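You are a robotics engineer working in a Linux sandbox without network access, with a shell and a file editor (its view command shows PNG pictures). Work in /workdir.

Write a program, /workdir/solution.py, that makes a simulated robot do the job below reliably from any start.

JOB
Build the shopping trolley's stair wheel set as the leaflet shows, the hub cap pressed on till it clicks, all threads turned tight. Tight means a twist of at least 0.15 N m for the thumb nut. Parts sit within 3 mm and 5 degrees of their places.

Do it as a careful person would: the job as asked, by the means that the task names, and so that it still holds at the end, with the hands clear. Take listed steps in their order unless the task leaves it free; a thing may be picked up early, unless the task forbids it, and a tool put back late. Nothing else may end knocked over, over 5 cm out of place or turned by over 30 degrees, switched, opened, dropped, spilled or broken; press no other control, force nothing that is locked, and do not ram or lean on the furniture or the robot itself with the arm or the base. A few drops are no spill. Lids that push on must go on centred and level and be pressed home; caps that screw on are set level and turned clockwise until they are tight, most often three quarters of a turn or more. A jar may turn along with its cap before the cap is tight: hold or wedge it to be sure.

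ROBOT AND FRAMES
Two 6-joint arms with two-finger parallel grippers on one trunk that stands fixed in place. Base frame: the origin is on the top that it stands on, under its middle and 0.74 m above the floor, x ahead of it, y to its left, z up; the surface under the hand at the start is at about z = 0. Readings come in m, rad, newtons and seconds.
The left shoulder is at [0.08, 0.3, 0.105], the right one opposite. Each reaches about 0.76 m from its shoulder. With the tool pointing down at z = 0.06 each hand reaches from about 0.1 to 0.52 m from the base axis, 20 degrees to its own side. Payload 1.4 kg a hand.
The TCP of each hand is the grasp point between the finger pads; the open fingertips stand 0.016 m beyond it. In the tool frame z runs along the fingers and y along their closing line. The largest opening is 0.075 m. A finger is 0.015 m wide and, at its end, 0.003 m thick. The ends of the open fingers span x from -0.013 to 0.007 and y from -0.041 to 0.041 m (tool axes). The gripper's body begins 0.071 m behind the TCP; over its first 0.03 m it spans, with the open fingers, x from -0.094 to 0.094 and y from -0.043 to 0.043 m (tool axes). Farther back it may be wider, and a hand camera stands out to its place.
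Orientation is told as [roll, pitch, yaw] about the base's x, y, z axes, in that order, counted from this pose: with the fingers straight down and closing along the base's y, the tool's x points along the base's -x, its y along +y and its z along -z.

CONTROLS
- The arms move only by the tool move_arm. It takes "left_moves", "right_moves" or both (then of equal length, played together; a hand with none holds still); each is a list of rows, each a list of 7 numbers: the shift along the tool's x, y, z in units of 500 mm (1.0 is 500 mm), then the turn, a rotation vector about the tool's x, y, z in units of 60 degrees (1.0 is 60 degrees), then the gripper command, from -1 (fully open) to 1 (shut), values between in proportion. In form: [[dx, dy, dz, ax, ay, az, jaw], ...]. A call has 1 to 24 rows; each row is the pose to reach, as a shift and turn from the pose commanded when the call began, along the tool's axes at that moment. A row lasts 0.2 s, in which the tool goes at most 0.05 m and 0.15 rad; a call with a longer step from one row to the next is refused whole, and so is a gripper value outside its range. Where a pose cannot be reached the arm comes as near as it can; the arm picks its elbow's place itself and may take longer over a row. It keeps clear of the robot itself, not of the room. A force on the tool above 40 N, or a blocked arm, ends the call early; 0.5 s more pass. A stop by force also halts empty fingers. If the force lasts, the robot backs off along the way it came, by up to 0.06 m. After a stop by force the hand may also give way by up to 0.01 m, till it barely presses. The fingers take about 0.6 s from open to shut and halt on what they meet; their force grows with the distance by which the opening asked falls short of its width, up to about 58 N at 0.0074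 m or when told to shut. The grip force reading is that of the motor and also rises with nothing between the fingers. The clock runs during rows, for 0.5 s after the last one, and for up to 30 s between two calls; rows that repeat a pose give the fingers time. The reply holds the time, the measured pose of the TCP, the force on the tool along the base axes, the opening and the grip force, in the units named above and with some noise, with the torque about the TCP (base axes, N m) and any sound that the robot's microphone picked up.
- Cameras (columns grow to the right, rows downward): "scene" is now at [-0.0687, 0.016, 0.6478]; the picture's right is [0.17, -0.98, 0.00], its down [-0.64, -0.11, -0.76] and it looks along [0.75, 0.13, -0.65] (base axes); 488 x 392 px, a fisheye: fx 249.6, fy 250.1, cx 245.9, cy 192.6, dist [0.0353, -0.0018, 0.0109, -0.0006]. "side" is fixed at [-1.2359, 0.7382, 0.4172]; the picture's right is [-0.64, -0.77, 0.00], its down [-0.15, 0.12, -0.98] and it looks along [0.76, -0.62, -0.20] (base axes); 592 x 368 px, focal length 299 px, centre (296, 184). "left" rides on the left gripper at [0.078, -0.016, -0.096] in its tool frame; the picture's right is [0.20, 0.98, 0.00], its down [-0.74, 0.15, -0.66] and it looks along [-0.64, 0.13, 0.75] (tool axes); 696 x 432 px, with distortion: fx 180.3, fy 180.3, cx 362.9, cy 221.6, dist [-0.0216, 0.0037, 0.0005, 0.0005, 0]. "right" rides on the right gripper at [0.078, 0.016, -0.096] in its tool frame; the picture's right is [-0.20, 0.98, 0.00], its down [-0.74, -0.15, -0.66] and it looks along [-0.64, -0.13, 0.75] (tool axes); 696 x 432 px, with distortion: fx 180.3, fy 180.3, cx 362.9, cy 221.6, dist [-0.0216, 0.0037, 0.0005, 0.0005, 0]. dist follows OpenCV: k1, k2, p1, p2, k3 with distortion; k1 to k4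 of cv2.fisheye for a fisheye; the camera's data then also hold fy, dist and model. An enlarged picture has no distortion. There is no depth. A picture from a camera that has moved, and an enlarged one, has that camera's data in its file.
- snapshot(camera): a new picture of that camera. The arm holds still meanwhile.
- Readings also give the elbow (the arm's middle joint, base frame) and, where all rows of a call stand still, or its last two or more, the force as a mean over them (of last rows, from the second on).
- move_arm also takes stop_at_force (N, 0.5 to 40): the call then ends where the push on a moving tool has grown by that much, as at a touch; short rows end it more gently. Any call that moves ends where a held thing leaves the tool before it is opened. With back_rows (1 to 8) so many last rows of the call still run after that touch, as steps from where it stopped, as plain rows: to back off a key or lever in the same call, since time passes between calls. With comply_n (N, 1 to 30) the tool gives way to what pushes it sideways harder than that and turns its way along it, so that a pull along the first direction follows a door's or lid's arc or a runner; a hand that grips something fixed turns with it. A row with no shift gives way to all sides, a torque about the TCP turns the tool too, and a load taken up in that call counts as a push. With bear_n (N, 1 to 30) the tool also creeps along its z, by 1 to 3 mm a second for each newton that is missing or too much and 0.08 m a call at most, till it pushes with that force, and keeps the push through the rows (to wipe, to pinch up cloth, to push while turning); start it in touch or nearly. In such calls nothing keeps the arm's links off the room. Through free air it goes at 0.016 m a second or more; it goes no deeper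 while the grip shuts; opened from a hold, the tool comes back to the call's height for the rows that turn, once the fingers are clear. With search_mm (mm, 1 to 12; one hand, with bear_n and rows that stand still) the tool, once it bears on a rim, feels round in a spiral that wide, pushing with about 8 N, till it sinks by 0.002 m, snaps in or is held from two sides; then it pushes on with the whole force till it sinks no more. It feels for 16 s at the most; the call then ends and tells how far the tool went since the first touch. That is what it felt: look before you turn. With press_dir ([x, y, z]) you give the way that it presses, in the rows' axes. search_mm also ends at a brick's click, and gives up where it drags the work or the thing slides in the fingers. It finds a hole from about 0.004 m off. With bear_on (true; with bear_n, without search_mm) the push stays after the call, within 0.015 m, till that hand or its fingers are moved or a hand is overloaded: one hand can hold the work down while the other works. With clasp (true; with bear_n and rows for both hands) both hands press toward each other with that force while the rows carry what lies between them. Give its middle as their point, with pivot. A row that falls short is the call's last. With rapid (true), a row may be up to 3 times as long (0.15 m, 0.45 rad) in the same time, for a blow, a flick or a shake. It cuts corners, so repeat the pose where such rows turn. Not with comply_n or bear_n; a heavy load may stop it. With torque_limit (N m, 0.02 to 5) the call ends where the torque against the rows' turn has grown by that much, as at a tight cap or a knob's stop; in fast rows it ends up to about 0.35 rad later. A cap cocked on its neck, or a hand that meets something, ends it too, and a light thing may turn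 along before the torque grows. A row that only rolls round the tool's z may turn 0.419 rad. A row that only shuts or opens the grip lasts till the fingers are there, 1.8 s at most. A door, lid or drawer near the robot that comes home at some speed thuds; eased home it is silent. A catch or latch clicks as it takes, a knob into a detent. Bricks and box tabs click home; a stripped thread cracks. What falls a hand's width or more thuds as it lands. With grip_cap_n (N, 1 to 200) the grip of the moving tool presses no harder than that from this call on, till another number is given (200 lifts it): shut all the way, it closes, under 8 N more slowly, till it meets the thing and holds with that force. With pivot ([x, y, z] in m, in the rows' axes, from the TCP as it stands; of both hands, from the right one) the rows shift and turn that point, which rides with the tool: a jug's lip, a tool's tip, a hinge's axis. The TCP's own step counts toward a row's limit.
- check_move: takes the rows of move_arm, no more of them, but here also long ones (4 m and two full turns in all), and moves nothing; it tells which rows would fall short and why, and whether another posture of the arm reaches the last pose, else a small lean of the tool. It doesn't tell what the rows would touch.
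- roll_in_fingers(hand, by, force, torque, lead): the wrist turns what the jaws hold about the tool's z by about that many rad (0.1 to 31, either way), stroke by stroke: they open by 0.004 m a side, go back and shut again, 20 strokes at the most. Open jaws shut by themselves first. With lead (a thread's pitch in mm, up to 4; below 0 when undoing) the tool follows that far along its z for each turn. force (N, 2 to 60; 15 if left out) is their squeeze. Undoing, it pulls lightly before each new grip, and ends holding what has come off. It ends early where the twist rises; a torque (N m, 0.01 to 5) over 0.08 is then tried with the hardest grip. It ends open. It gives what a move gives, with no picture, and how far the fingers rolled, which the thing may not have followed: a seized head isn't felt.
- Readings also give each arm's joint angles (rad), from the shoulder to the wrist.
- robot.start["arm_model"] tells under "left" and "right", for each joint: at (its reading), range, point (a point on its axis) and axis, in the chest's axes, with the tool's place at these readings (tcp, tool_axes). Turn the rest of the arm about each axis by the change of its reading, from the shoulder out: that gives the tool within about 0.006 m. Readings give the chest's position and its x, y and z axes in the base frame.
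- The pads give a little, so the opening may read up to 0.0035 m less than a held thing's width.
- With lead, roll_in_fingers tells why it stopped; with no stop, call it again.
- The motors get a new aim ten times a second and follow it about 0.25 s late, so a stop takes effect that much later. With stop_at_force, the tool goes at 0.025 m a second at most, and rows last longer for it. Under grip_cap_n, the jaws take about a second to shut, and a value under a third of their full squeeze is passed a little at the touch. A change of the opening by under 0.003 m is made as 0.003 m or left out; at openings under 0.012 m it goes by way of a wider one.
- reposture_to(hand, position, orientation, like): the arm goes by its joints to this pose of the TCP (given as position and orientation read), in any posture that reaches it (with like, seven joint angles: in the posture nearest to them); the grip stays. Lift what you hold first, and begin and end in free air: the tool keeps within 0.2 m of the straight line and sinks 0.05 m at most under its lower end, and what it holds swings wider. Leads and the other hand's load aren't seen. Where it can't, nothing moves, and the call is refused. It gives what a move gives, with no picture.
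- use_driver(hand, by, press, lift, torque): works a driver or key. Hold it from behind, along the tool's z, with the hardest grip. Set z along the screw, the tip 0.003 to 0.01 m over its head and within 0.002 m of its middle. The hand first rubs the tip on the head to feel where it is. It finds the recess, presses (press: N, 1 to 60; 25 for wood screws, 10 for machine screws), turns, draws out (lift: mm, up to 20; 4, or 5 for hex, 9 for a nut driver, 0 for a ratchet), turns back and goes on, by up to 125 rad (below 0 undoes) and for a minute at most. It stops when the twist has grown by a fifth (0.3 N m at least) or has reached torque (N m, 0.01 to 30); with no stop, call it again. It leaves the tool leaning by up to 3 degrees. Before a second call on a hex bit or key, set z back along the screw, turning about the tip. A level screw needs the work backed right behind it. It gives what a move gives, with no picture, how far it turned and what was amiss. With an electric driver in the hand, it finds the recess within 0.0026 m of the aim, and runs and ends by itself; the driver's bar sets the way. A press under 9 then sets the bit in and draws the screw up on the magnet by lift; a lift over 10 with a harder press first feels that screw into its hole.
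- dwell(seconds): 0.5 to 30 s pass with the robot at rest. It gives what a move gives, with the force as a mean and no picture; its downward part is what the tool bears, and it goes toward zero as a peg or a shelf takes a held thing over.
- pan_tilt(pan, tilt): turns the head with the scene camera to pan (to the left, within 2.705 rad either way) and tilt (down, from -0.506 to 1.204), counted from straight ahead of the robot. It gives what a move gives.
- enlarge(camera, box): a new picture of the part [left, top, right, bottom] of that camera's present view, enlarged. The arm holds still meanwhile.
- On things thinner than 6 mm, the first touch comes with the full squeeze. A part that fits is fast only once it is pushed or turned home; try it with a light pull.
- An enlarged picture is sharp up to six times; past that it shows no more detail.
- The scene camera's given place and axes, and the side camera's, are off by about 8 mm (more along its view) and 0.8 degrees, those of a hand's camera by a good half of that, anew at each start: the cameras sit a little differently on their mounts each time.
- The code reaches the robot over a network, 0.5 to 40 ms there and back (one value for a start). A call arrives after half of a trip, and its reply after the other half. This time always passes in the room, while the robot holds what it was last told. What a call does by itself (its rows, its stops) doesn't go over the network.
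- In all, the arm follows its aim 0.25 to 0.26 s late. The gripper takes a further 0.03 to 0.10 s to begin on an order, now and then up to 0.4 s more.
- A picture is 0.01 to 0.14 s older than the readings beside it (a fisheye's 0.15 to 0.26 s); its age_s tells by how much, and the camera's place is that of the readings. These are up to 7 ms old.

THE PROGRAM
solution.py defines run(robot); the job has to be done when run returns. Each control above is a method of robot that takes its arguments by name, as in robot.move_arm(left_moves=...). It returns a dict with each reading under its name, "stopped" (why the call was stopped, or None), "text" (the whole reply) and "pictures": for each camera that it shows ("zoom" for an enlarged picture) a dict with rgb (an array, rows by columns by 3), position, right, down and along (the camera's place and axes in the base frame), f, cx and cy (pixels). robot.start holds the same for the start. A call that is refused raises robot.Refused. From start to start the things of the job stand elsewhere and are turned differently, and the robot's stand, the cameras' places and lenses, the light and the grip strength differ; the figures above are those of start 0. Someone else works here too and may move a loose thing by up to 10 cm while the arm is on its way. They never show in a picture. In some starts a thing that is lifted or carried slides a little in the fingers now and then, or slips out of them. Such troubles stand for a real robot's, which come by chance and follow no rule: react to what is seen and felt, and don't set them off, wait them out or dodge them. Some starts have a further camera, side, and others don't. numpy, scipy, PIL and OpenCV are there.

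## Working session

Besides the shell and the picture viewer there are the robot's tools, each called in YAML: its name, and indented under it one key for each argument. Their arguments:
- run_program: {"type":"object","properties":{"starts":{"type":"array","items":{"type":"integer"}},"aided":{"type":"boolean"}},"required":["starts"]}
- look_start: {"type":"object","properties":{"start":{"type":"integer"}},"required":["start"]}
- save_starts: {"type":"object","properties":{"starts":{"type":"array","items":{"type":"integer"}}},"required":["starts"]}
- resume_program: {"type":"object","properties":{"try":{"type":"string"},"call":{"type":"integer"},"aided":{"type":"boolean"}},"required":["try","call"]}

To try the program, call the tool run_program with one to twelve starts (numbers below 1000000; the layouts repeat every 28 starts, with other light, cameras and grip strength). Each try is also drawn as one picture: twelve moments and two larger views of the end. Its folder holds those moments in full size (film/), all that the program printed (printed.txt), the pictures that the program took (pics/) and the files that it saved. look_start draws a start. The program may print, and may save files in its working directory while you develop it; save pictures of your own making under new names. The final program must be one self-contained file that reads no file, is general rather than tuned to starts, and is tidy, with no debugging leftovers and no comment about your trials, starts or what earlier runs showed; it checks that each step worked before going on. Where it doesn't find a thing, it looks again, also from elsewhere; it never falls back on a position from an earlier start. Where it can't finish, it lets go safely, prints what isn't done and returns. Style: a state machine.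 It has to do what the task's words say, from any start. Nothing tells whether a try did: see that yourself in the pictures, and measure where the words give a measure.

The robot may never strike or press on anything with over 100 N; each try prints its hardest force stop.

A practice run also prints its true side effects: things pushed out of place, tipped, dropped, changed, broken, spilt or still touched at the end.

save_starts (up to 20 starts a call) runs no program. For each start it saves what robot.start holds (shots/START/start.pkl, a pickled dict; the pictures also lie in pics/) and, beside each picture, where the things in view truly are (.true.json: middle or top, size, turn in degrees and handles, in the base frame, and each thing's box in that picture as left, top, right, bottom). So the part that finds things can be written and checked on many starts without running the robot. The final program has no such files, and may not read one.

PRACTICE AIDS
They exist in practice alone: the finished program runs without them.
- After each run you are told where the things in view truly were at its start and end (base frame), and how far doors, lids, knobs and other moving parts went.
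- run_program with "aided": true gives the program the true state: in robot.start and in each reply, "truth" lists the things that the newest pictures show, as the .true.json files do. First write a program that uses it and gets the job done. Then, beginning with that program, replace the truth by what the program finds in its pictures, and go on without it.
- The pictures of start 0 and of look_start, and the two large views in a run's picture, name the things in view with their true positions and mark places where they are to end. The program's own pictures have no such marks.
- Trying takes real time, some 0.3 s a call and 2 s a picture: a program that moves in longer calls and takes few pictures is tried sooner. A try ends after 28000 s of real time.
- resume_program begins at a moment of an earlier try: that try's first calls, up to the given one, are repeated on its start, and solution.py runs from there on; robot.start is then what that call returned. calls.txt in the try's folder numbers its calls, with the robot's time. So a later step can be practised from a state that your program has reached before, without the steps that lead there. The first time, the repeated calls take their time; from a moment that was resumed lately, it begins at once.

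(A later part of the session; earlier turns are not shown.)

run_program:
  starts: [86,105,109,59,60,61,63,65,67,69,71,72]
  aided: true

```text
start 86: the program ran to its end; ended at 272 s after 171 calls; force stops 0; side effects: none; picture: runs/027_start86/film.png
truly, at the start (base frame, m): axle plate middle [0.308, 0.09, 0.032], turned -76.0 degrees; spacer tube middle [0.258, -0.225, 0.033], turned -148.0 degrees; brass bush middle [0.177, -0.098, 0.033], turned -148.0 degrees; trolley wheel middle [0.174, 0.236, 0.02], turned -155.0 degrees; brass bush middle [0.203, -0.139, 0.033], turned -148.0 degrees; trolley wheel middle [0.183, 0.403, 0.02], turned -159.0 degrees; brass bush middle [0.229, -0.179, 0.033], turned -148.0 degrees; trolley wheel middle [0.312, 0.375, 0.02], turned 165.0 degrees; outer plate middle [0.371, -0.086, 0.01], turned -87.0 degrees; thumb nut middle [0.319, 0.269, 0.009], turned 148.0 degrees; thumb nut middle [0.304, 0.219, 0.009], turned 165.0 degrees; thumb nut middle [0.376, 0.27, 0.009], turned 176.0 degrees; hub cap middle [0.346, -0.218, 0.008], turned -168.0 degrees; flan mould middle [0.35, -0.37, 0.025], turned 180.0 degrees; carrying knob middle [0.43, -0.42, 0.011], turned -180.0 degrees; flan mould middle [0.26, -0.37, 0.025], turned 180.0 degrees
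truly, at the end (base frame, m): axle plate middle [0.308, 0.09, 0.032], turned -76.0 degrees; spacer tube middle [0.258, -0.225, 0.033], turned -148.0 degrees; brass bush middle [0.177, -0.098, 0.033], turned -148.0 degrees; trolley wheel middle [0.174, 0.236, 0.02], turned -155.0 degrees; brass bush middle [0.203, -0.139, 0.033], turned -148.0 degrees; trolley wheel middle [0.183, 0.403, 0.02], turned -159.0 degrees; brass bush middle [0.229, -0.179, 0.033], turned -148.0 degrees; trolley wheel middle [0.312, 0.375, 0.02], turned 165.0 degrees; outer plate middle [0.371, -0.086, 0.01], turned -87.0 degrees; thumb nut middle [0.319, 0.269, 0.009], turned 148.0 degrees; thumb nut middle [0.304, 0.219, 0.009], turned 165.0 degrees; thumb nut middle [0.376, 0.27, 0.009], turned 176.0 degrees; hub cap middle [0.346, -0.218, 0.008], turned -168.0 degrees; flan mould middle [0.35, -0.37, 0.025], turned 180.0 degrees; flan mould middle [0.26, -0.37, 0.025], turned 180.0 degrees; carrying knob middle [0.43, -0.42, 0.011], turned -180.0 degrees
In 'approach': the place is out of the left arm's reach.
In 'approach': the place is out of the left arm's reach.
In 'approach': the place is out of the left arm's reach.
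In 'approach': the place is out of the left arm's reach.
In 'approach': the place is out of the left arm's reach.
In 'approach': the place is out of the left arm's reach.
In 'approach': the place is out of the left arm's reach.
Not done: one spacer tube is not put on.
Not done: one brass bush is not put on.
Not done: one brass bush is not put on.
Not done: one brass bush is not put on.
Not done: one wheel is not put on.
Not done: one wheel is not put on.
Not done: one wheel is not put on.
Not done: one outer plate is not put on.
Not done: one thumb nut is not put on.
Not done: one thumb nut is not put on.
Not done: one thumb nut is not put on.
Not done: one hub cap is not put on.

start 105: the program ran to its end; ended at 1267 s after 1111 calls; force stops 0; side effects: none; picture: runs/027_start105/film.png
truly, at the start (base frame, m): axle plate middle [0.23, 0.189, 0.032], turned -69.0 degrees; spacer tube middle [0.11, -0.098, 0.033], turned 146.0 degrees; brass bush middle [0.193, 0.027, 0.033], turned 146.0 degrees; trolley wheel middle [0.242, 0.374, 0.02], turned -163.0 degrees; brass bush middle [0.167, -0.013, 0.033], turned 146.0 degrees; trolley wheel middle [0.242, 0.507, 0.02], turned 170.0 degrees; brass bush middle [0.14, -0.053, 0.033], turned 146.0 degrees; trolley wheel middle [0.357, 0.497, 0.02], turned 166.0 degrees; outer plate middle [0.403, 0.016, 0.01], turned -81.0 degrees; thumb nut middle [0.444, 0.258, 0.009], turned 163.0 degrees; thumb nut middle [0.321, 0.359, 0.009], turned 176.0 degrees; thumb nut middle [0.395, 0.275, 0.009], turned -165.0 degrees; hub cap middle [0.433, -0.119, 0.008], turned 145.0 degrees; flan mould middle [0.35, -0.27, 0.025], turned 180.0 degrees; carrying knob middle [0.43, -0.32, 0.011], turned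 -180.0 degrees; flan mould middle [0.35, -0.36, 0.025], turned 180.0 degrees
truly, at the end (base frame, m): axle plate middle [0.249, 0.133, 0.032], turned 139.0 degrees; spacer tube middle [0.26, 0.145, 0.028], turned 93.0 degrees; trolley wheel middle [0.22, 0.1, 0.027], turned 43.0 degrees; trolley wheel middle [0.318, 0.134, 0.027], turned 5.0 degrees; trolley wheel middle [0.24, 0.202, 0.027], turned -18.0 degrees; outer plate middle [0.249, 0.133, 0.058], turned 140.0 degrees; thumb nut middle [0.24, 0.202, 0.064], turned 118.0 degrees; thumb nut middle [0.22, 0.1, 0.064], turned 131.0 degrees; thumb nut middle [0.318, 0.133, 0.064], turned -180.0 degrees; hub cap middle [0.259, 0.145, 0.066], turned 171.0 degrees; flan mould middle [0.35, -0.27, 0.025], turned 180.0 degrees; flan mould middle [0.35, -0.36, 0.025], turned 180.0 degrees; flan mould middle [0.26, -0.27, 0.025], turned 180.0 degrees; carrying knob middle [0.43, -0.32, 0.011], turned -180.0 degrees; centre post middle [0.42, -0.405, 0.04], turned 180.0 degrees; flan mould middle [0.26, -0.36, 0.025], turned 180.0 degrees
The hub cap does not go home.
Not done: one hub cap is not put on.

start 109: the program ran to its end; ended at 1252 s after 1050 calls; force stops 0; side effects: none; picture: runs/027_start109/film.png
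truly, at the start (base frame, m): axle plate middle [0.305, 0.171, 0.032], turned -88.0 degrees; spacer tube middle [0.186, 0.029, 0.033], turned -146.0 degrees; brass bush middle [0.102, 0.153, 0.033], turned -146.0 degrees; trolley wheel middle [0.253, 0.375, 0.02], turned 153.0 degrees; brass bush middle [0.129, 0.113, 0.033], turned -146.0 degrees; trolley wheel middle [0.225, 0.488, 0.02], turned 165.0 degrees; brass bush middle [0.156, 0.074, 0.033], turned -146.0 degrees; trolley wheel middle [0.446, 0.479, 0.02], turned -172.0 degrees; outer plate middle [0.306, 0.016, 0.01], turned -96.0 degrees; thumb nut middle [0.365, 0.35, 0.009], turned 160.0 degrees; thumb nut middle [0.421, 0.21, 0.009], turned 162.0 degrees; thumb nut middle [0.452, 0.304, 0.009], turned 145.0 degrees; hub cap middle [0.432, -0.064, 0.008], turned 157.0 degrees; flan mould middle [0.35, -0.27, 0.025], turned 180.0 degrees; carrying knob middle [0.43, -0.32, 0.011], turned -180.0 degrees; flan mould middle [0.35, -0.36, 0.025], turned 180.0 degrees
truly, at the end (base frame, m): axle plate middle [0.298, 0.147, 0.032], turned 152.0 degrees; spacer tube middle [0.305, 0.161, 0.028], turned 149.0 degrees; trolley wheel middle [0.276, 0.108, 0.027], turned 5.0 degrees; trolley wheel middle [0.365, 0.162, 0.027], turned -3.0 degrees; trolley wheel middle [0.273, 0.212, 0.027], turned -30.0 degrees; outer plate middle [0.298, 0.147, 0.058], turned 152.0 degrees; thumb nut middle [0.277, 0.107, 0.064], turned 126.0 degrees; thumb nut middle [0.365, 0.162, 0.064], turned 160.0 degrees; thumb nut middle [0.273, 0.211, 0.064], turned 103.0 degrees; hub cap middle [0.305, 0.16, 0.065], turned 172.0 degrees; flan mould middle [0.35, -0.27, 0.025], turned 180.0 degrees; flan mould middle [0.35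, -0.36, 0.025], turned 180.0 degrees; flan mould middle [0.26, -0.27, 0.025], turned 180.0 degrees; carrying knob middle [0.43, -0.32, 0.011], turned -180.0 degrees; centre post middle [0.42, -0.405, 0.04], turned 180.0 degrees; flan mould middle [0.26, -0.36, 0.025], turned 180.0 degrees

start 59: the program ran to its end; ended at 1293 s after 1085 calls; force stops 0; side effects: none; picture: runs/027_start59/film.png
truly, at the start (base frame, m): axle plate middle [0.329, 0.292, 0.032], turned -99.0 degrees; spacer tube middle [0.094, 0.023, 0.033], turned 145.0 degrees; brass bush middle [0.18, 0.146, 0.033], turned 145.0 degrees; trolley wheel middle [0.155, 0.465, 0.02], turned 158.0 degrees; brass bush middle [0.153, 0.107, 0.033], turned 145.0 degrees; trolley wheel middle [0.181, 0.614, 0.02], turned -175.0 degrees; brass bush middle [0.125, 0.068, 0.033], turned 145.0 degrees; trolley wheel middle [0.281, 0.448, 0.02], turned -175.0 degrees; outer plate middle [0.321, 0.112, 0.01], turned -112.0 degrees; thumb nut middle [0.366, 0.484, 0.009], turned 171.0 degrees; thumb nut middle [0.364, 0.398, 0.009], turned -175.0 degrees; thumb nut middle [0.421, 0.401, 0.009], turned -151.0 degrees; hub cap middle [0.446, 0.087, 0.008], turned -150.0 degrees; centre post middle [0.42, -0.305, 0.04], turned 180.0 degrees; flan mould middle [0.35, -0.26, 0.025], turned 180.0 degrees; carrying knob middle [0.43, -0.22, 0.011], turned -180.0 degrees
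truly, at the end (base frame, m): axle plate middle [0.312, 0.273, 0.032], turned 168.0 degrees; spacer tube middle [0.315, 0.288, 0.028], turned 83.0 degrees; trolley wheel middle [0.372, 0.306, 0.029], turned 17.0 degrees; trolley wheel middle [0.301, 0.23, 0.027], turned 19.0 degrees; trolley wheel middle [0.271, 0.33, 0.027], turned 47.0 degrees; outer plate middle [0.312, 0.274, 0.058], turned 167.0 degrees; thumb nut middle [0.271, 0.329, 0.064], turned 136.0 degrees; thumb nut middle [0.372, 0.306, 0.065], turned -155.0 degrees; thumb nut middle [0.302, 0.23, 0.064], turned -158.0 degrees; hub cap middle [0.315, 0.289, 0.065], turned -123.0 degrees; centre post middle [0.42, -0.305, 0.04], turned 180.0 degrees; flan mould middle [0.35, -0.26, 0.025], turned 180.0 degrees; leaflet middle [0.589, 0.362, 0.133], turned -99.0 degrees; carrying knob middle [0.43, -0.22, 0.011], turned -180.0 degrees; flan mould middle [0.35, -0.17, 0.025], turned 180.0 degrees; flan mould middle [0.26, -0.26, 0.025], turned 180.0 degrees

start 60: the program ran to its end; ended at 1295 s after 1111 calls; force stops 0; side effects: none; picture: runs/027_start60/film.png
truly, at the start (base frame, m): axle plate middle [0.241, 0.31, 0.032], turned -79.0 degrees; spacer tube middle [0.111, 0.008, 0.033], turned 163.0 degrees; brass bush middle [0.155, 0.152, 0.033], turned 163.0 degrees; trolley wheel middle [0.255, 0.454, 0.02], turned 154.0 degrees; brass bush middle [0.141, 0.106, 0.033], turned 163.0 degrees; trolley wheel middle [0.176, 0.582, 0.02], turned -150.0 degrees; brass bush middle [0.127, 0.06, 0.033], turned 163.0 degrees; trolley wheel middle [0.462, 0.565, 0.02], turned 160.0 degrees; outer plate middle [0.362, 0.141, 0.01], turned -100.0 degrees; thumb nut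 middle [0.378, 0.489, 0.009], turned -149.0 degrees; thumb nut middle [0.34, 0.441, 0.009], turned 169.0 degrees; thumb nut middle [0.414, 0.335, 0.009], turned 175.0 degrees; hub cap middle [0.383, -0.024, 0.008], turned -162.0 degrees; centre post middle [0.42, -0.305, 0.04], turned 180.0 degrees; flan mould middle [0.35, -0.26, 0.025], turned 180.0 degrees; carrying knob middle [0.43, -0.22, 0.011], turned -180.0 degrees
truly, at the end (base frame, m): axle plate middle [0.282, 0.298, 0.032], turned 156.0 degrees; spacer tube middle [0.288, 0.313, 0.028], turned 133.0 degrees; trolley wheel middle [0.264, 0.258, 0.027], turned -2.0 degrees; trolley wheel middle [0.349, 0.318, 0.027], turned 41.0 degrees; trolley wheel middle [0.253, 0.361, 0.027], turned 8.0 degrees; outer plate middle [0.283, 0.298, 0.058], turned 155.0 degrees; thumb nut middle [0.254, 0.361, 0.064], turned 155.0 degrees; thumb nut middle [0.264, 0.257, 0.064], turned 127.0 degrees; thumb nut middle [0.348, 0.318, 0.064], turned 170.0 degrees; hub cap middle [0.289, 0.312, 0.065], turned -148.0 degrees; leaflet middle [0.571, 0.267, 0.133], turned -86.0 degrees; centre post middle [0.42, -0.305, 0.04], turned 180.0 degrees; flan mould middle [0.35, -0.26, 0.025], turned 180.0 degrees; carrying knob middle [0.43, -0.22, 0.011], turned -180.0 degrees; flan mould middle [0.26, -0.26, 0.025], turned 180.0 degrees; flan mould middle [0.35, -0.17, 0.025], turned 180.0 degrees
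In 'grasp': stopped in row 9 (left hand): the held thing left the tool; the commanded pose is now the measured one.

start 61: the program ran to its end; ended at 779 s after 758 calls; force stops 0; side effects: none; picture: runs/027_start61/film.png
truly, at the start (base frame, m): axle plate middle [0.26, 0.314, 0.032], turned -86.0 degrees; spacer tube middle [0.262, 0.021, 0.033], turned 178.0 degrees; brass bush middle [0.266, 0.171, 0.033], turned 178.0 degrees; trolley wheel middle [0.261, 0.44, 0.02], turned -176.0 degrees; brass bush middle [0.265, 0.123, 0.033], turned 178.0 degrees; trolley wheel middle [0.149, 0.601, 0.02], turned 151.0 degrees; brass bush middle [0.264, 0.075, 0.033], turned 178.0 degrees; trolley wheel middle [0.36, 0.556, 0.02], turned 149.0 degrees; outer plate middle [0.377, 0.103, 0.01], turned -82.0 degrees; thumb nut middle [0.399, 0.343, 0.009], turned -164.0 degrees; thumb nut middle [0.41, 0.278, 0.009], turned 145.0 degrees; thumb nut middle [0.38, 0.438, 0.009], turned 158.0 degrees; hub cap middle [0.306, -0.055, 0.008], turned -170.0 degrees; centre post middle [0.42, -0.305, 0.04], turned 180.0 degrees; flan mould middle [0.35, -0.26, 0.025], turned 180.0 degrees; carrying knob middle [0.43, -0.22, 0.011], turned -180.0 degrees
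truly, at the end (base frame, m): axle plate middle [0.261, 0.314, 0.032], turned -87.0 degrees; spacer tube middle [0.246, 0.313, 0.028], turned -126.0 degrees; brass bush middle [0.306, 0.316, 0.028], turned -146.0 degrees; trolley wheel middle [0.261, 0.44, 0.02], turned -176.0 degrees; brass bush middle [0.28, 0.159, 0.019], turned 154.0 degrees; trolley wheel middle [0.149, 0.601, 0.02], turned 151.0 degrees; brass bush middle [0.213, 0.363, 0.028], turned -100.0 degrees; trolley wheel middle [0.36, 0.556, 0.02], turned 149.0 degrees; outer plate middle [0.377, 0.103, 0.01], turned -82.0 degrees; thumb nut middle [0.399, 0.343, 0.009], turned -164.0 degrees; thumb nut middle [0.41, 0.278, 0.009], turned 145.0 degrees; thumb nut middle [0.38, 0.438, 0.009], turned 158.0 degrees; hub cap middle [0.306, -0.055, 0.008], turned -170.0 degrees; centre post middle [0.42, -0.305, 0.04], turned 180.0 degrees; flan mould middle [0.35, -0.26, 0.025], turned 180.0 degrees; carrying knob middle [0.43, -0.22, 0.011], turned -180.0 degrees
In 'bring': stopped in row 5 (left hand): the held thing left the tool; the commanded pose is now the measured one.
In 'choose': no brass bush is to be found.
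In 'choose': no brass bush is to be found.
In 'choose': no brass bush is to be found.
In 'choose': no brass bush is to be found.
In 'choose': no brass bush is to be found.
In 'choose': no brass bush is to be found.
In 'choose': no brass bush is to be found.
Not done: one brass bush is not put on.
Not done: one wheel is not put on.
Not done: one wheel is not put on.
Not done: one wheel is not put on.
Not done: one outer plate is not put on.
Not done: one thumb nut is not put on.
Not done: one thumb nut is not put on.
Not done: one thumb nut is not put on.
Not done: one hub cap is not put on.

start 63: the program ran to its end; ended at 1232 s after 1062 calls; force stops 0; side effects: none; picture: runs/027_start63/film.png
truly, at the start (base frame, m): axle plate middle [0.268, 0.325, 0.032], turned -85.0 degrees; spacer tube middle [0.192, 0.022, 0.033], turned 157.0 degrees; brass bush middle [0.252, 0.159, 0.033], turned 157.0 degrees; trolley wheel middle [0.206, 0.478, 0.02], turned -171.0 degrees; brass bush middle [0.233, 0.115, 0.033], turned 157.0 degrees; trolley wheel middle [0.178, 0.614, 0.02], turned 173.0 degrees; brass bush middle [0.214, 0.071, 0.033], turned 157.0 degrees; trolley wheel middle [0.427, 0.551, 0.02], turned 170.0 degrees; outer plate middle [0.373, 0.102, 0.01], turned -87.0 degrees; thumb nut middle [0.317, 0.473, 0.009], turned -168.0 degrees; thumb nut middle [0.385, 0.386, 0.009], turned 156.0 degrees; thumb nut middle [0.334, 0.525, 0.009], turned 171.0 degrees; hub cap middle [0.479, 0.052, 0.008], turned -159.0 degrees; centre post middle [0.42, -0.305, 0.04], turned 180.0 degrees; flan mould middle [0.35, -0.26, 0.025], turned 180.0 degrees; carrying knob middle [0.43, -0.22, 0.011], turned -180.0 degrees
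truly, at the end (base frame, m): axle plate middle [0.249, 0.309, 0.032], turned 165.0 degrees; spacer tube middle [0.253, 0.324, 0.028], turned 117.0 degrees; trolley wheel middle [0.237, 0.266, 0.027], turned 36.0 degrees; trolley wheel middle [0.311, 0.34, 0.027], turned 19.0 degrees; trolley wheel middle [0.21, 0.367, 0.027], turned -73.0 degrees; outer plate middle [0.249, 0.309, 0.058], turned 165.0 degrees; thumb nut middle [0.237, 0.266, 0.064], turned 159.0 degrees; thumb nut middle [0.311, 0.339, 0.064], turned 151.0 degrees; thumb nut middle [0.211, 0.366, 0.064], turned 116.0 degrees; hub cap middle [0.253, 0.324, 0.065], turned -122.0 degrees; flan mould middle [0.35, -0.26, 0.025], turned 180.0 degrees; centre post middle [0.42, -0.305, 0.04], turned 180.0 degrees; flan mould middle [0.26, -0.26, 0.025], turned 180.0 degrees; flan mould middle [0.35, -0.17, 0.025], turned 180.0 degrees; carrying knob middle [0.43, -0.22, 0.011], turned -180.0 degrees; leaflet middle [0.598, 0.386, 0.133], turned -93.0 degrees
In 'bring': stopped in row 4 (left hand): the held thing left the tool; the commanded pose is now the measured one.

start 65: the program ran to its end; ended at 1173 s after 1010 calls; force stops 0; side effects: none; picture: runs/027_start65/film.png
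truly, at the start (base frame, m): axle plate middle [0.254, 0.312, 0.032], turned -77.0 degrees; spacer tube middle [0.258, 0.037, 0.033], turned -174.0 degrees; brass bush middle [0.242, 0.186, 0.033], turned -174.0 degrees; trolley wheel middle [0.259, 0.455, 0.02], turned 177.0 degrees; brass bush middle [0.247, 0.138, 0.033], turned -174.0 degrees; trolley wheel middle [0.249, 0.567, 0.02], turned 167.0 degrees; brass bush middle [0.252, 0.091, 0.033], turned -174.0 degrees; trolley wheel middle [0.414, 0.548, 0.02], turned 176.0 degrees; outer plate middle [0.386, 0.142, 0.01], turned -96.0 degrees; thumb nut middle [0.372, 0.461, 0.009], turned -167.0 degrees; thumb nut middle [0.43, 0.294, 0.009], turned -179.0 degrees; thumb nut middle [0.386, 0.337, 0.009], turned 166.0 degrees; hub cap middle [0.422, 0.013, 0.008], turned -165.0 degrees; centre post middle [0.42, -0.305, 0.04], turned 180.0 degrees; flan mould middle [0.35, -0.26, 0.025], turned 180.0 degrees; carrying knob middle [0.43, -0.22, 0.011], turned -180.0 degrees
truly, at the end (base frame, m): axle plate middle [0.264, 0.299, 0.032], turned 156.0 degrees; spacer tube middle [0.27, 0.313, 0.028], turned 124.0 degrees; trolley wheel middle [0.246, 0.259, 0.028], turned 21.0 degrees; trolley wheel middle [0.33, 0.318, 0.027], turned 10.0 degrees; trolley wheel middle [0.234, 0.361, 0.027], turned 5.0 degrees; outer plate middle [0.264, 0.299, 0.058], turned 155.0 degrees; thumb nut middle [0.33, 0.319, 0.064], turned 168.0 degrees; thumb nut middle [0.235, 0.362, 0.064], turned 150.0 degrees; thumb nut middle [0.245, 0.258, 0.064], turned 146.0 degrees; hub cap middle [0.27, 0.313, 0.065], turned -156.0 degrees; centre post middle [0.42, -0.305, 0.04], turned 180.0 degrees; flan mould middle [0.35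, -0.26, 0.025], turned 180.0 degrees; carrying knob middle [0.43, -0.22, 0.011], turned -180.0 degrees; flan mould middle [0.26, -0.26, 0.025], turned 180.0 degrees; flan mould middle [0.35, -0.17, 0.025], turned 180.0 degrees; leaflet middle [0.604, 0.384, 0.133], turned -97.0 degrees

start 67: the program ran to its end; ended at 1256 s after 1073 calls; force stops 0; side effects: none; picture: runs/027_start67/film.png
truly, at the start (base frame, m): axle plate middle [0.244, 0.32, 0.032], turned -89.0 degrees; spacer tube middle [0.196, 0.035, 0.033], turned -172.0 degrees; brass bush middle [0.175, 0.184, 0.033], turned -172.0 degrees; trolley wheel middle [0.191, 0.472, 0.02], turned -159.0 degrees; brass bush middle [0.181, 0.136, 0.033], turned -172.0 degrees; trolley wheel middle [0.18, 0.604, 0.02], turned 159.0 degrees; brass bush middle [0.188, 0.089, 0.033], turned -172.0 degrees; trolley wheel middle [0.401, 0.569, 0.02], turned -168.0 degrees; outer plate middle [0.356, 0.157, 0.01], turned -100.0 degrees; thumb nut middle [0.282, 0.509, 0.009], turned 154.0 degrees; thumb nut middle [0.429, 0.265, 0.009], turned 162.0 degrees; thumb nut middle [0.339, 0.352, 0.009], turned 152.0 degrees; hub cap middle [0.212, -0.036, 0.008], turned -178.0 degrees; centre post middle [0.42, -0.305, 0.04], turned 180.0 degrees; flan mould middle [0.35, -0.26, 0.025], turned 180.0 degrees; carrying knob middle [0.43, -0.22, 0.011], turned -180.0 degrees
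truly, at the end (base frame, m): axle plate middle [0.247, 0.284, 0.032], turned 152.0 degrees; spacer tube middle [0.254, 0.298, 0.028], turned 127.0 degrees; trolley wheel middle [0.226, 0.245, 0.027], turned 37.0 degrees; trolley wheel middle [0.314, 0.3, 0.028], turned 9.0 degrees; trolley wheel middle [0.222, 0.349, 0.027], turned 37.0 degrees; outer plate middle [0.246, 0.283, 0.058], turned 152.0 degrees; thumb nut middle [0.314, 0.3, 0.064], turned 109.0 degrees; thumb nut middle [0.222, 0.348, 0.064], turned 136.0 degrees; thumb nut middle [0.226, 0.244, 0.064], turned 120.0 degrees; hub cap middle [0.253, 0.297, 0.065], turned -116.0 degrees; flan mould middle [0.35, -0.26, 0.025], turned 180.0 degrees; centre post middle [0.42, -0.305, 0.04], turned 180.0 degrees; flan mould middle [0.26, -0.26, 0.025], turned 180.0 degrees; flan mould middle [0.35, -0.17, 0.025], turned 180.0 degrees; carrying knob middle [0.43, -0.22, 0.011], turned -180.0 degrees; leaflet middle [0.578, 0.404, 0.133], turned -85.0 degrees

start 69: the program ran to its end; ended at 1275 s after 1106 calls; force stops 1, the hardest at 46 N; side effects: none; picture: runs/027_start69/film.png
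truly, at the start (base frame, m): axle plate middle [0.248, 0.327, 0.032], turned -111.0 degrees; spacer tube middle [0.117, 0.021, 0.033], turned 164.0 degrees; brass bush middle [0.159, 0.165, 0.033], turned 164.0 degrees; trolley wheel middle [0.202, 0.482, 0.02], turned 167.0 degrees; brass bush middle [0.145, 0.119, 0.033], turned 164.0 degrees; trolley wheel middle [0.201, 0.587, 0.02], turned 175.0 degrees; brass bush middle [0.132, 0.073, 0.033], turned 164.0 degrees; trolley wheel middle [0.336, 0.619, 0.02], turned -164.0 degrees; outer plate middle [0.339, 0.15, 0.01], turned -84.0 degrees; thumb nut middle [0.357, 0.358, 0.009], turned 178.0 degrees; thumb nut middle [0.331, 0.463, 0.009], turned 159.0 degrees; thumb nut middle [0.427, 0.487, 0.009], turned 178.0 degrees; hub cap middle [0.413, 0.018, 0.008], turned -162.0 degrees; centre post middle [0.42, -0.305, 0.04], turned 180.0 degrees; flan mould middle [0.35, -0.26, 0.025], turned 180.0 degrees; carrying knob middle [0.43, -0.22, 0.011], turned -180.0 degrees
truly, at the end (base frame, m): axle plate middle [0.26, 0.313, 0.032], turned 150.0 degrees; spacer tube middle [0.268, 0.327, 0.028], turned 171.0 degrees; brass bush middle [0.328, 0.326, 0.028], turned 144.0 degrees; trolley wheel middle [0.327, 0.326, 0.028], turned 36.0 degrees; brass bush middle [0.238, 0.379, 0.028], turned 161.0 degrees; trolley wheel middle [0.237, 0.379, 0.027], turned 33.0 degrees; brass bush middle [0.237, 0.275, 0.028], turned 137.0 degrees; trolley wheel middle [0.237, 0.275, 0.027], turned 44.0 degrees; outer plate middle [0.283, 0.326, 0.058], turned -90.0 degrees; thumb nut middle [0.327, 0.326, 0.064], turned -169.0 degrees; thumb nut middle [0.238, 0.378, 0.064], turned 119.0 degrees; thumb nut middle [0.237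, 0.274, 0.064], turned 165.0 degrees; hub cap middle [0.268, 0.326, 0.065], turned -114.0 degrees; leaflet middle [0.574, 0.248, 0.133], turned -85.0 degrees; centre post middle [0.42, -0.305, 0.04], turned 180.0 degrees; flan mould middle [0.35, -0.26, 0.025], turned 180.0 degrees
In 'arrange': stopped in row 1 (left hand): the force on the tool passed its limit at 46 N (the readings are from after the stop); the commanded pose is now the measured one.
In 'wind': the place is out of the left arm's reach.

start 71: the program ran to its end; ended at 1211 s after 1059 calls; force stops 0; side effects: none; picture: runs/027_start71/film.png
truly, at the start (base frame, m): axle plate middle [0.244, 0.303, 0.032], turned -89.0 degrees; spacer tube middle [0.164, 0.038, 0.033], turned 167.0 degrees; brass bush middle [0.199, 0.184, 0.033], turned 167.0 degrees; trolley wheel middle [0.248, 0.445, 0.02], turned -149.0 degrees; brass bush middle [0.188, 0.137, 0.033], turned 167.0 degrees; trolley wheel middle [0.127, 0.452, 0.02], turned 160.0 degrees; brass bush middle [0.176, 0.091, 0.033], turned 167.0 degrees; trolley wheel middle [0.277, 0.587, 0.02], turned -157.0 degrees; outer plate middle [0.324, 0.141, 0.01], turned -87.0 degrees; thumb nut middle [0.345, 0.465, 0.009], turned 167.0 degrees; thumb nut middle [0.404, 0.376, 0.009], turned 167.0 degrees; thumb nut middle [0.411, 0.426, 0.009], turned -150.0 degrees; hub cap middle [0.286, -0.047, 0.008], turned 167.0 degrees; centre post middle [0.42, -0.305, 0.04], turned 180.0 degrees; flan mould middle [0.35, -0.26, 0.025], turned 180.0 degrees; carrying knob middle [0.43, -0.22, 0.011], turned -180.0 degrees
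truly, at the end (base frame, m): axle plate middle [0.244, 0.287, 0.032], turned 152.0 degrees; spacer tube middle [0.251, 0.301, 0.028], turned 116.0 degrees; trolley wheel middle [0.312, 0.303, 0.027], turned 75.0 degrees; trolley wheel middle [0.223, 0.248, 0.027], turned -21.0 degrees; trolley wheel middle [0.219, 0.351, 0.027], turned 22.0 degrees; outer plate middle [0.244, 0.287, 0.058], turned 152.0 degrees; thumb nut middle [0.223, 0.248, 0.064], turned 121.0 degrees; thumb nut middle [0.311, 0.302, 0.064], turned 155.0 degrees; thumb nut middle [0.22, 0.352, 0.064], turned 161.0 degrees; hub cap middle [0.251, 0.301, 0.065], turned -138.0 degrees; flan mould middle [0.35, -0.26, 0.025], turned 180.0 degrees; centre post middle [0.42, -0.305, 0.04], turned 180.0 degrees; flan mould middle [0.26, -0.26, 0.025], turned 180.0 degrees; flan mould middle [0.35, -0.17, 0.025], turned 180.0 degrees; carrying knob middle [0.43, -0.22, 0.011], turned -180.0 degrees; leaflet middle [0.585, 0.409, 0.133], turned -84.0 degrees
In 'approach': the wheel is no longer where it was.

start 72: the program ran to its end; ended at 1388 s after 1196 calls; force stops 0; side effects: none; picture: runs/027_start72/film.png
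truly, at the start (base frame, m): axle plate middle [0.284, 0.276, 0.032], turned -81.0 degrees; spacer tube middle [0.171, 0.028, 0.033], turned -173.0 degrees; brass bush middle [0.153, 0.177, 0.033], turned -173.0 degrees; trolley wheel middle [0.215, 0.461, 0.02], turned 160.0 degrees; brass bush middle [0.159, 0.13, 0.033], turned -173.0 degrees; trolley wheel middle [0.176, 0.568, 0.02], turned -180.0 degrees; brass bush middle [0.165, 0.082, 0.033], turned -173.0 degrees; trolley wheel middle [0.339, 0.573, 0.02], turned 168.0 degrees; outer plate middle [0.342, 0.102, 0.01], turned -92.0 degrees; thumb nut middle [0.368, 0.491, 0.009], turned -177.0 degrees; thumb nut middle [0.418, 0.354, 0.009], turned 175.0 degrees; thumb nut middle [0.302, 0.485, 0.009], turned -165.0 degrees; hub cap middle [0.237, -0.017, 0.008], turned 176.0 degrees; centre post middle [0.42, -0.305, 0.04], turned 180.0 degrees; flan mould middle [0.35, -0.26, 0.025], turned 180.0 degrees; carrying knob middle [0.43, -0.22, 0.011], turned -180.0 degrees
truly, at the end (base frame, m): axle plate middle [0.26, 0.263, 0.032], turned 150.0 degrees; spacer tube middle [0.268, 0.277, 0.028], turned 130.0 degrees; trolley wheel middle [0.238, 0.224, 0.027], turned -9.0 degrees; trolley wheel middle [0.329, 0.275, 0.027], turned 2.0 degrees; trolley wheel middle [0.239, 0.329, 0.028], turned -14.0 degrees; outer plate middle [0.261, 0.263, 0.058], turned 150.0 degrees; thumb nut middle [0.238, 0.328, 0.064], turned 114.0 degrees; thumb nut middle [0.328, 0.276, 0.064], turned 162.0 degrees; thumb nut middle [0.238, 0.224, 0.064], turned 138.0 degrees; hub cap middle [0.268, 0.276, 0.065], turned -128.0 degrees; centre post middle [0.42, -0.305, 0.04], turned 180.0 degrees; flan mould middle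 [0.35, -0.26, 0.025], turned 180.0 degrees; leaflet middle [0.592, 0.225, 0.133], turned -82.0 degrees; flan mould middle [0.26, -0.26, 0.025], turned 180.0 degrees; flan mould middle [0.35, -0.17, 0.025], turned 180.0 degrees; carrying knob middle [0.43, -0.22, 0.011], turned -180.0 degrees
In 'approach': the thumb nut is no longer where it was.
```

```bash
cd /workdir; ls; ls runs | tail -20; wc -l src/*
```

```text
core.py
dev.txt
pics
runs
shots
solution.py
src
start0
tools
view
025_start58
025_start62
025_start66
025_start73
025_start77
025_start79
025_start81
026_start57
027_start105
027_start109
027_start59
027_start60
027_start61
027_start63
027_start65
027_start67
027_start69
027_start71
027_start72
027_start86
   97 src/10_head.py
  186 src/20_shapes.py
   95 src/25_things.py
  181 src/30_vision.py
   77 src/35_search.py
  370 src/40_arm.py
  249 src/60_bench.py
  554 src/70_job.py
 1809 total
```

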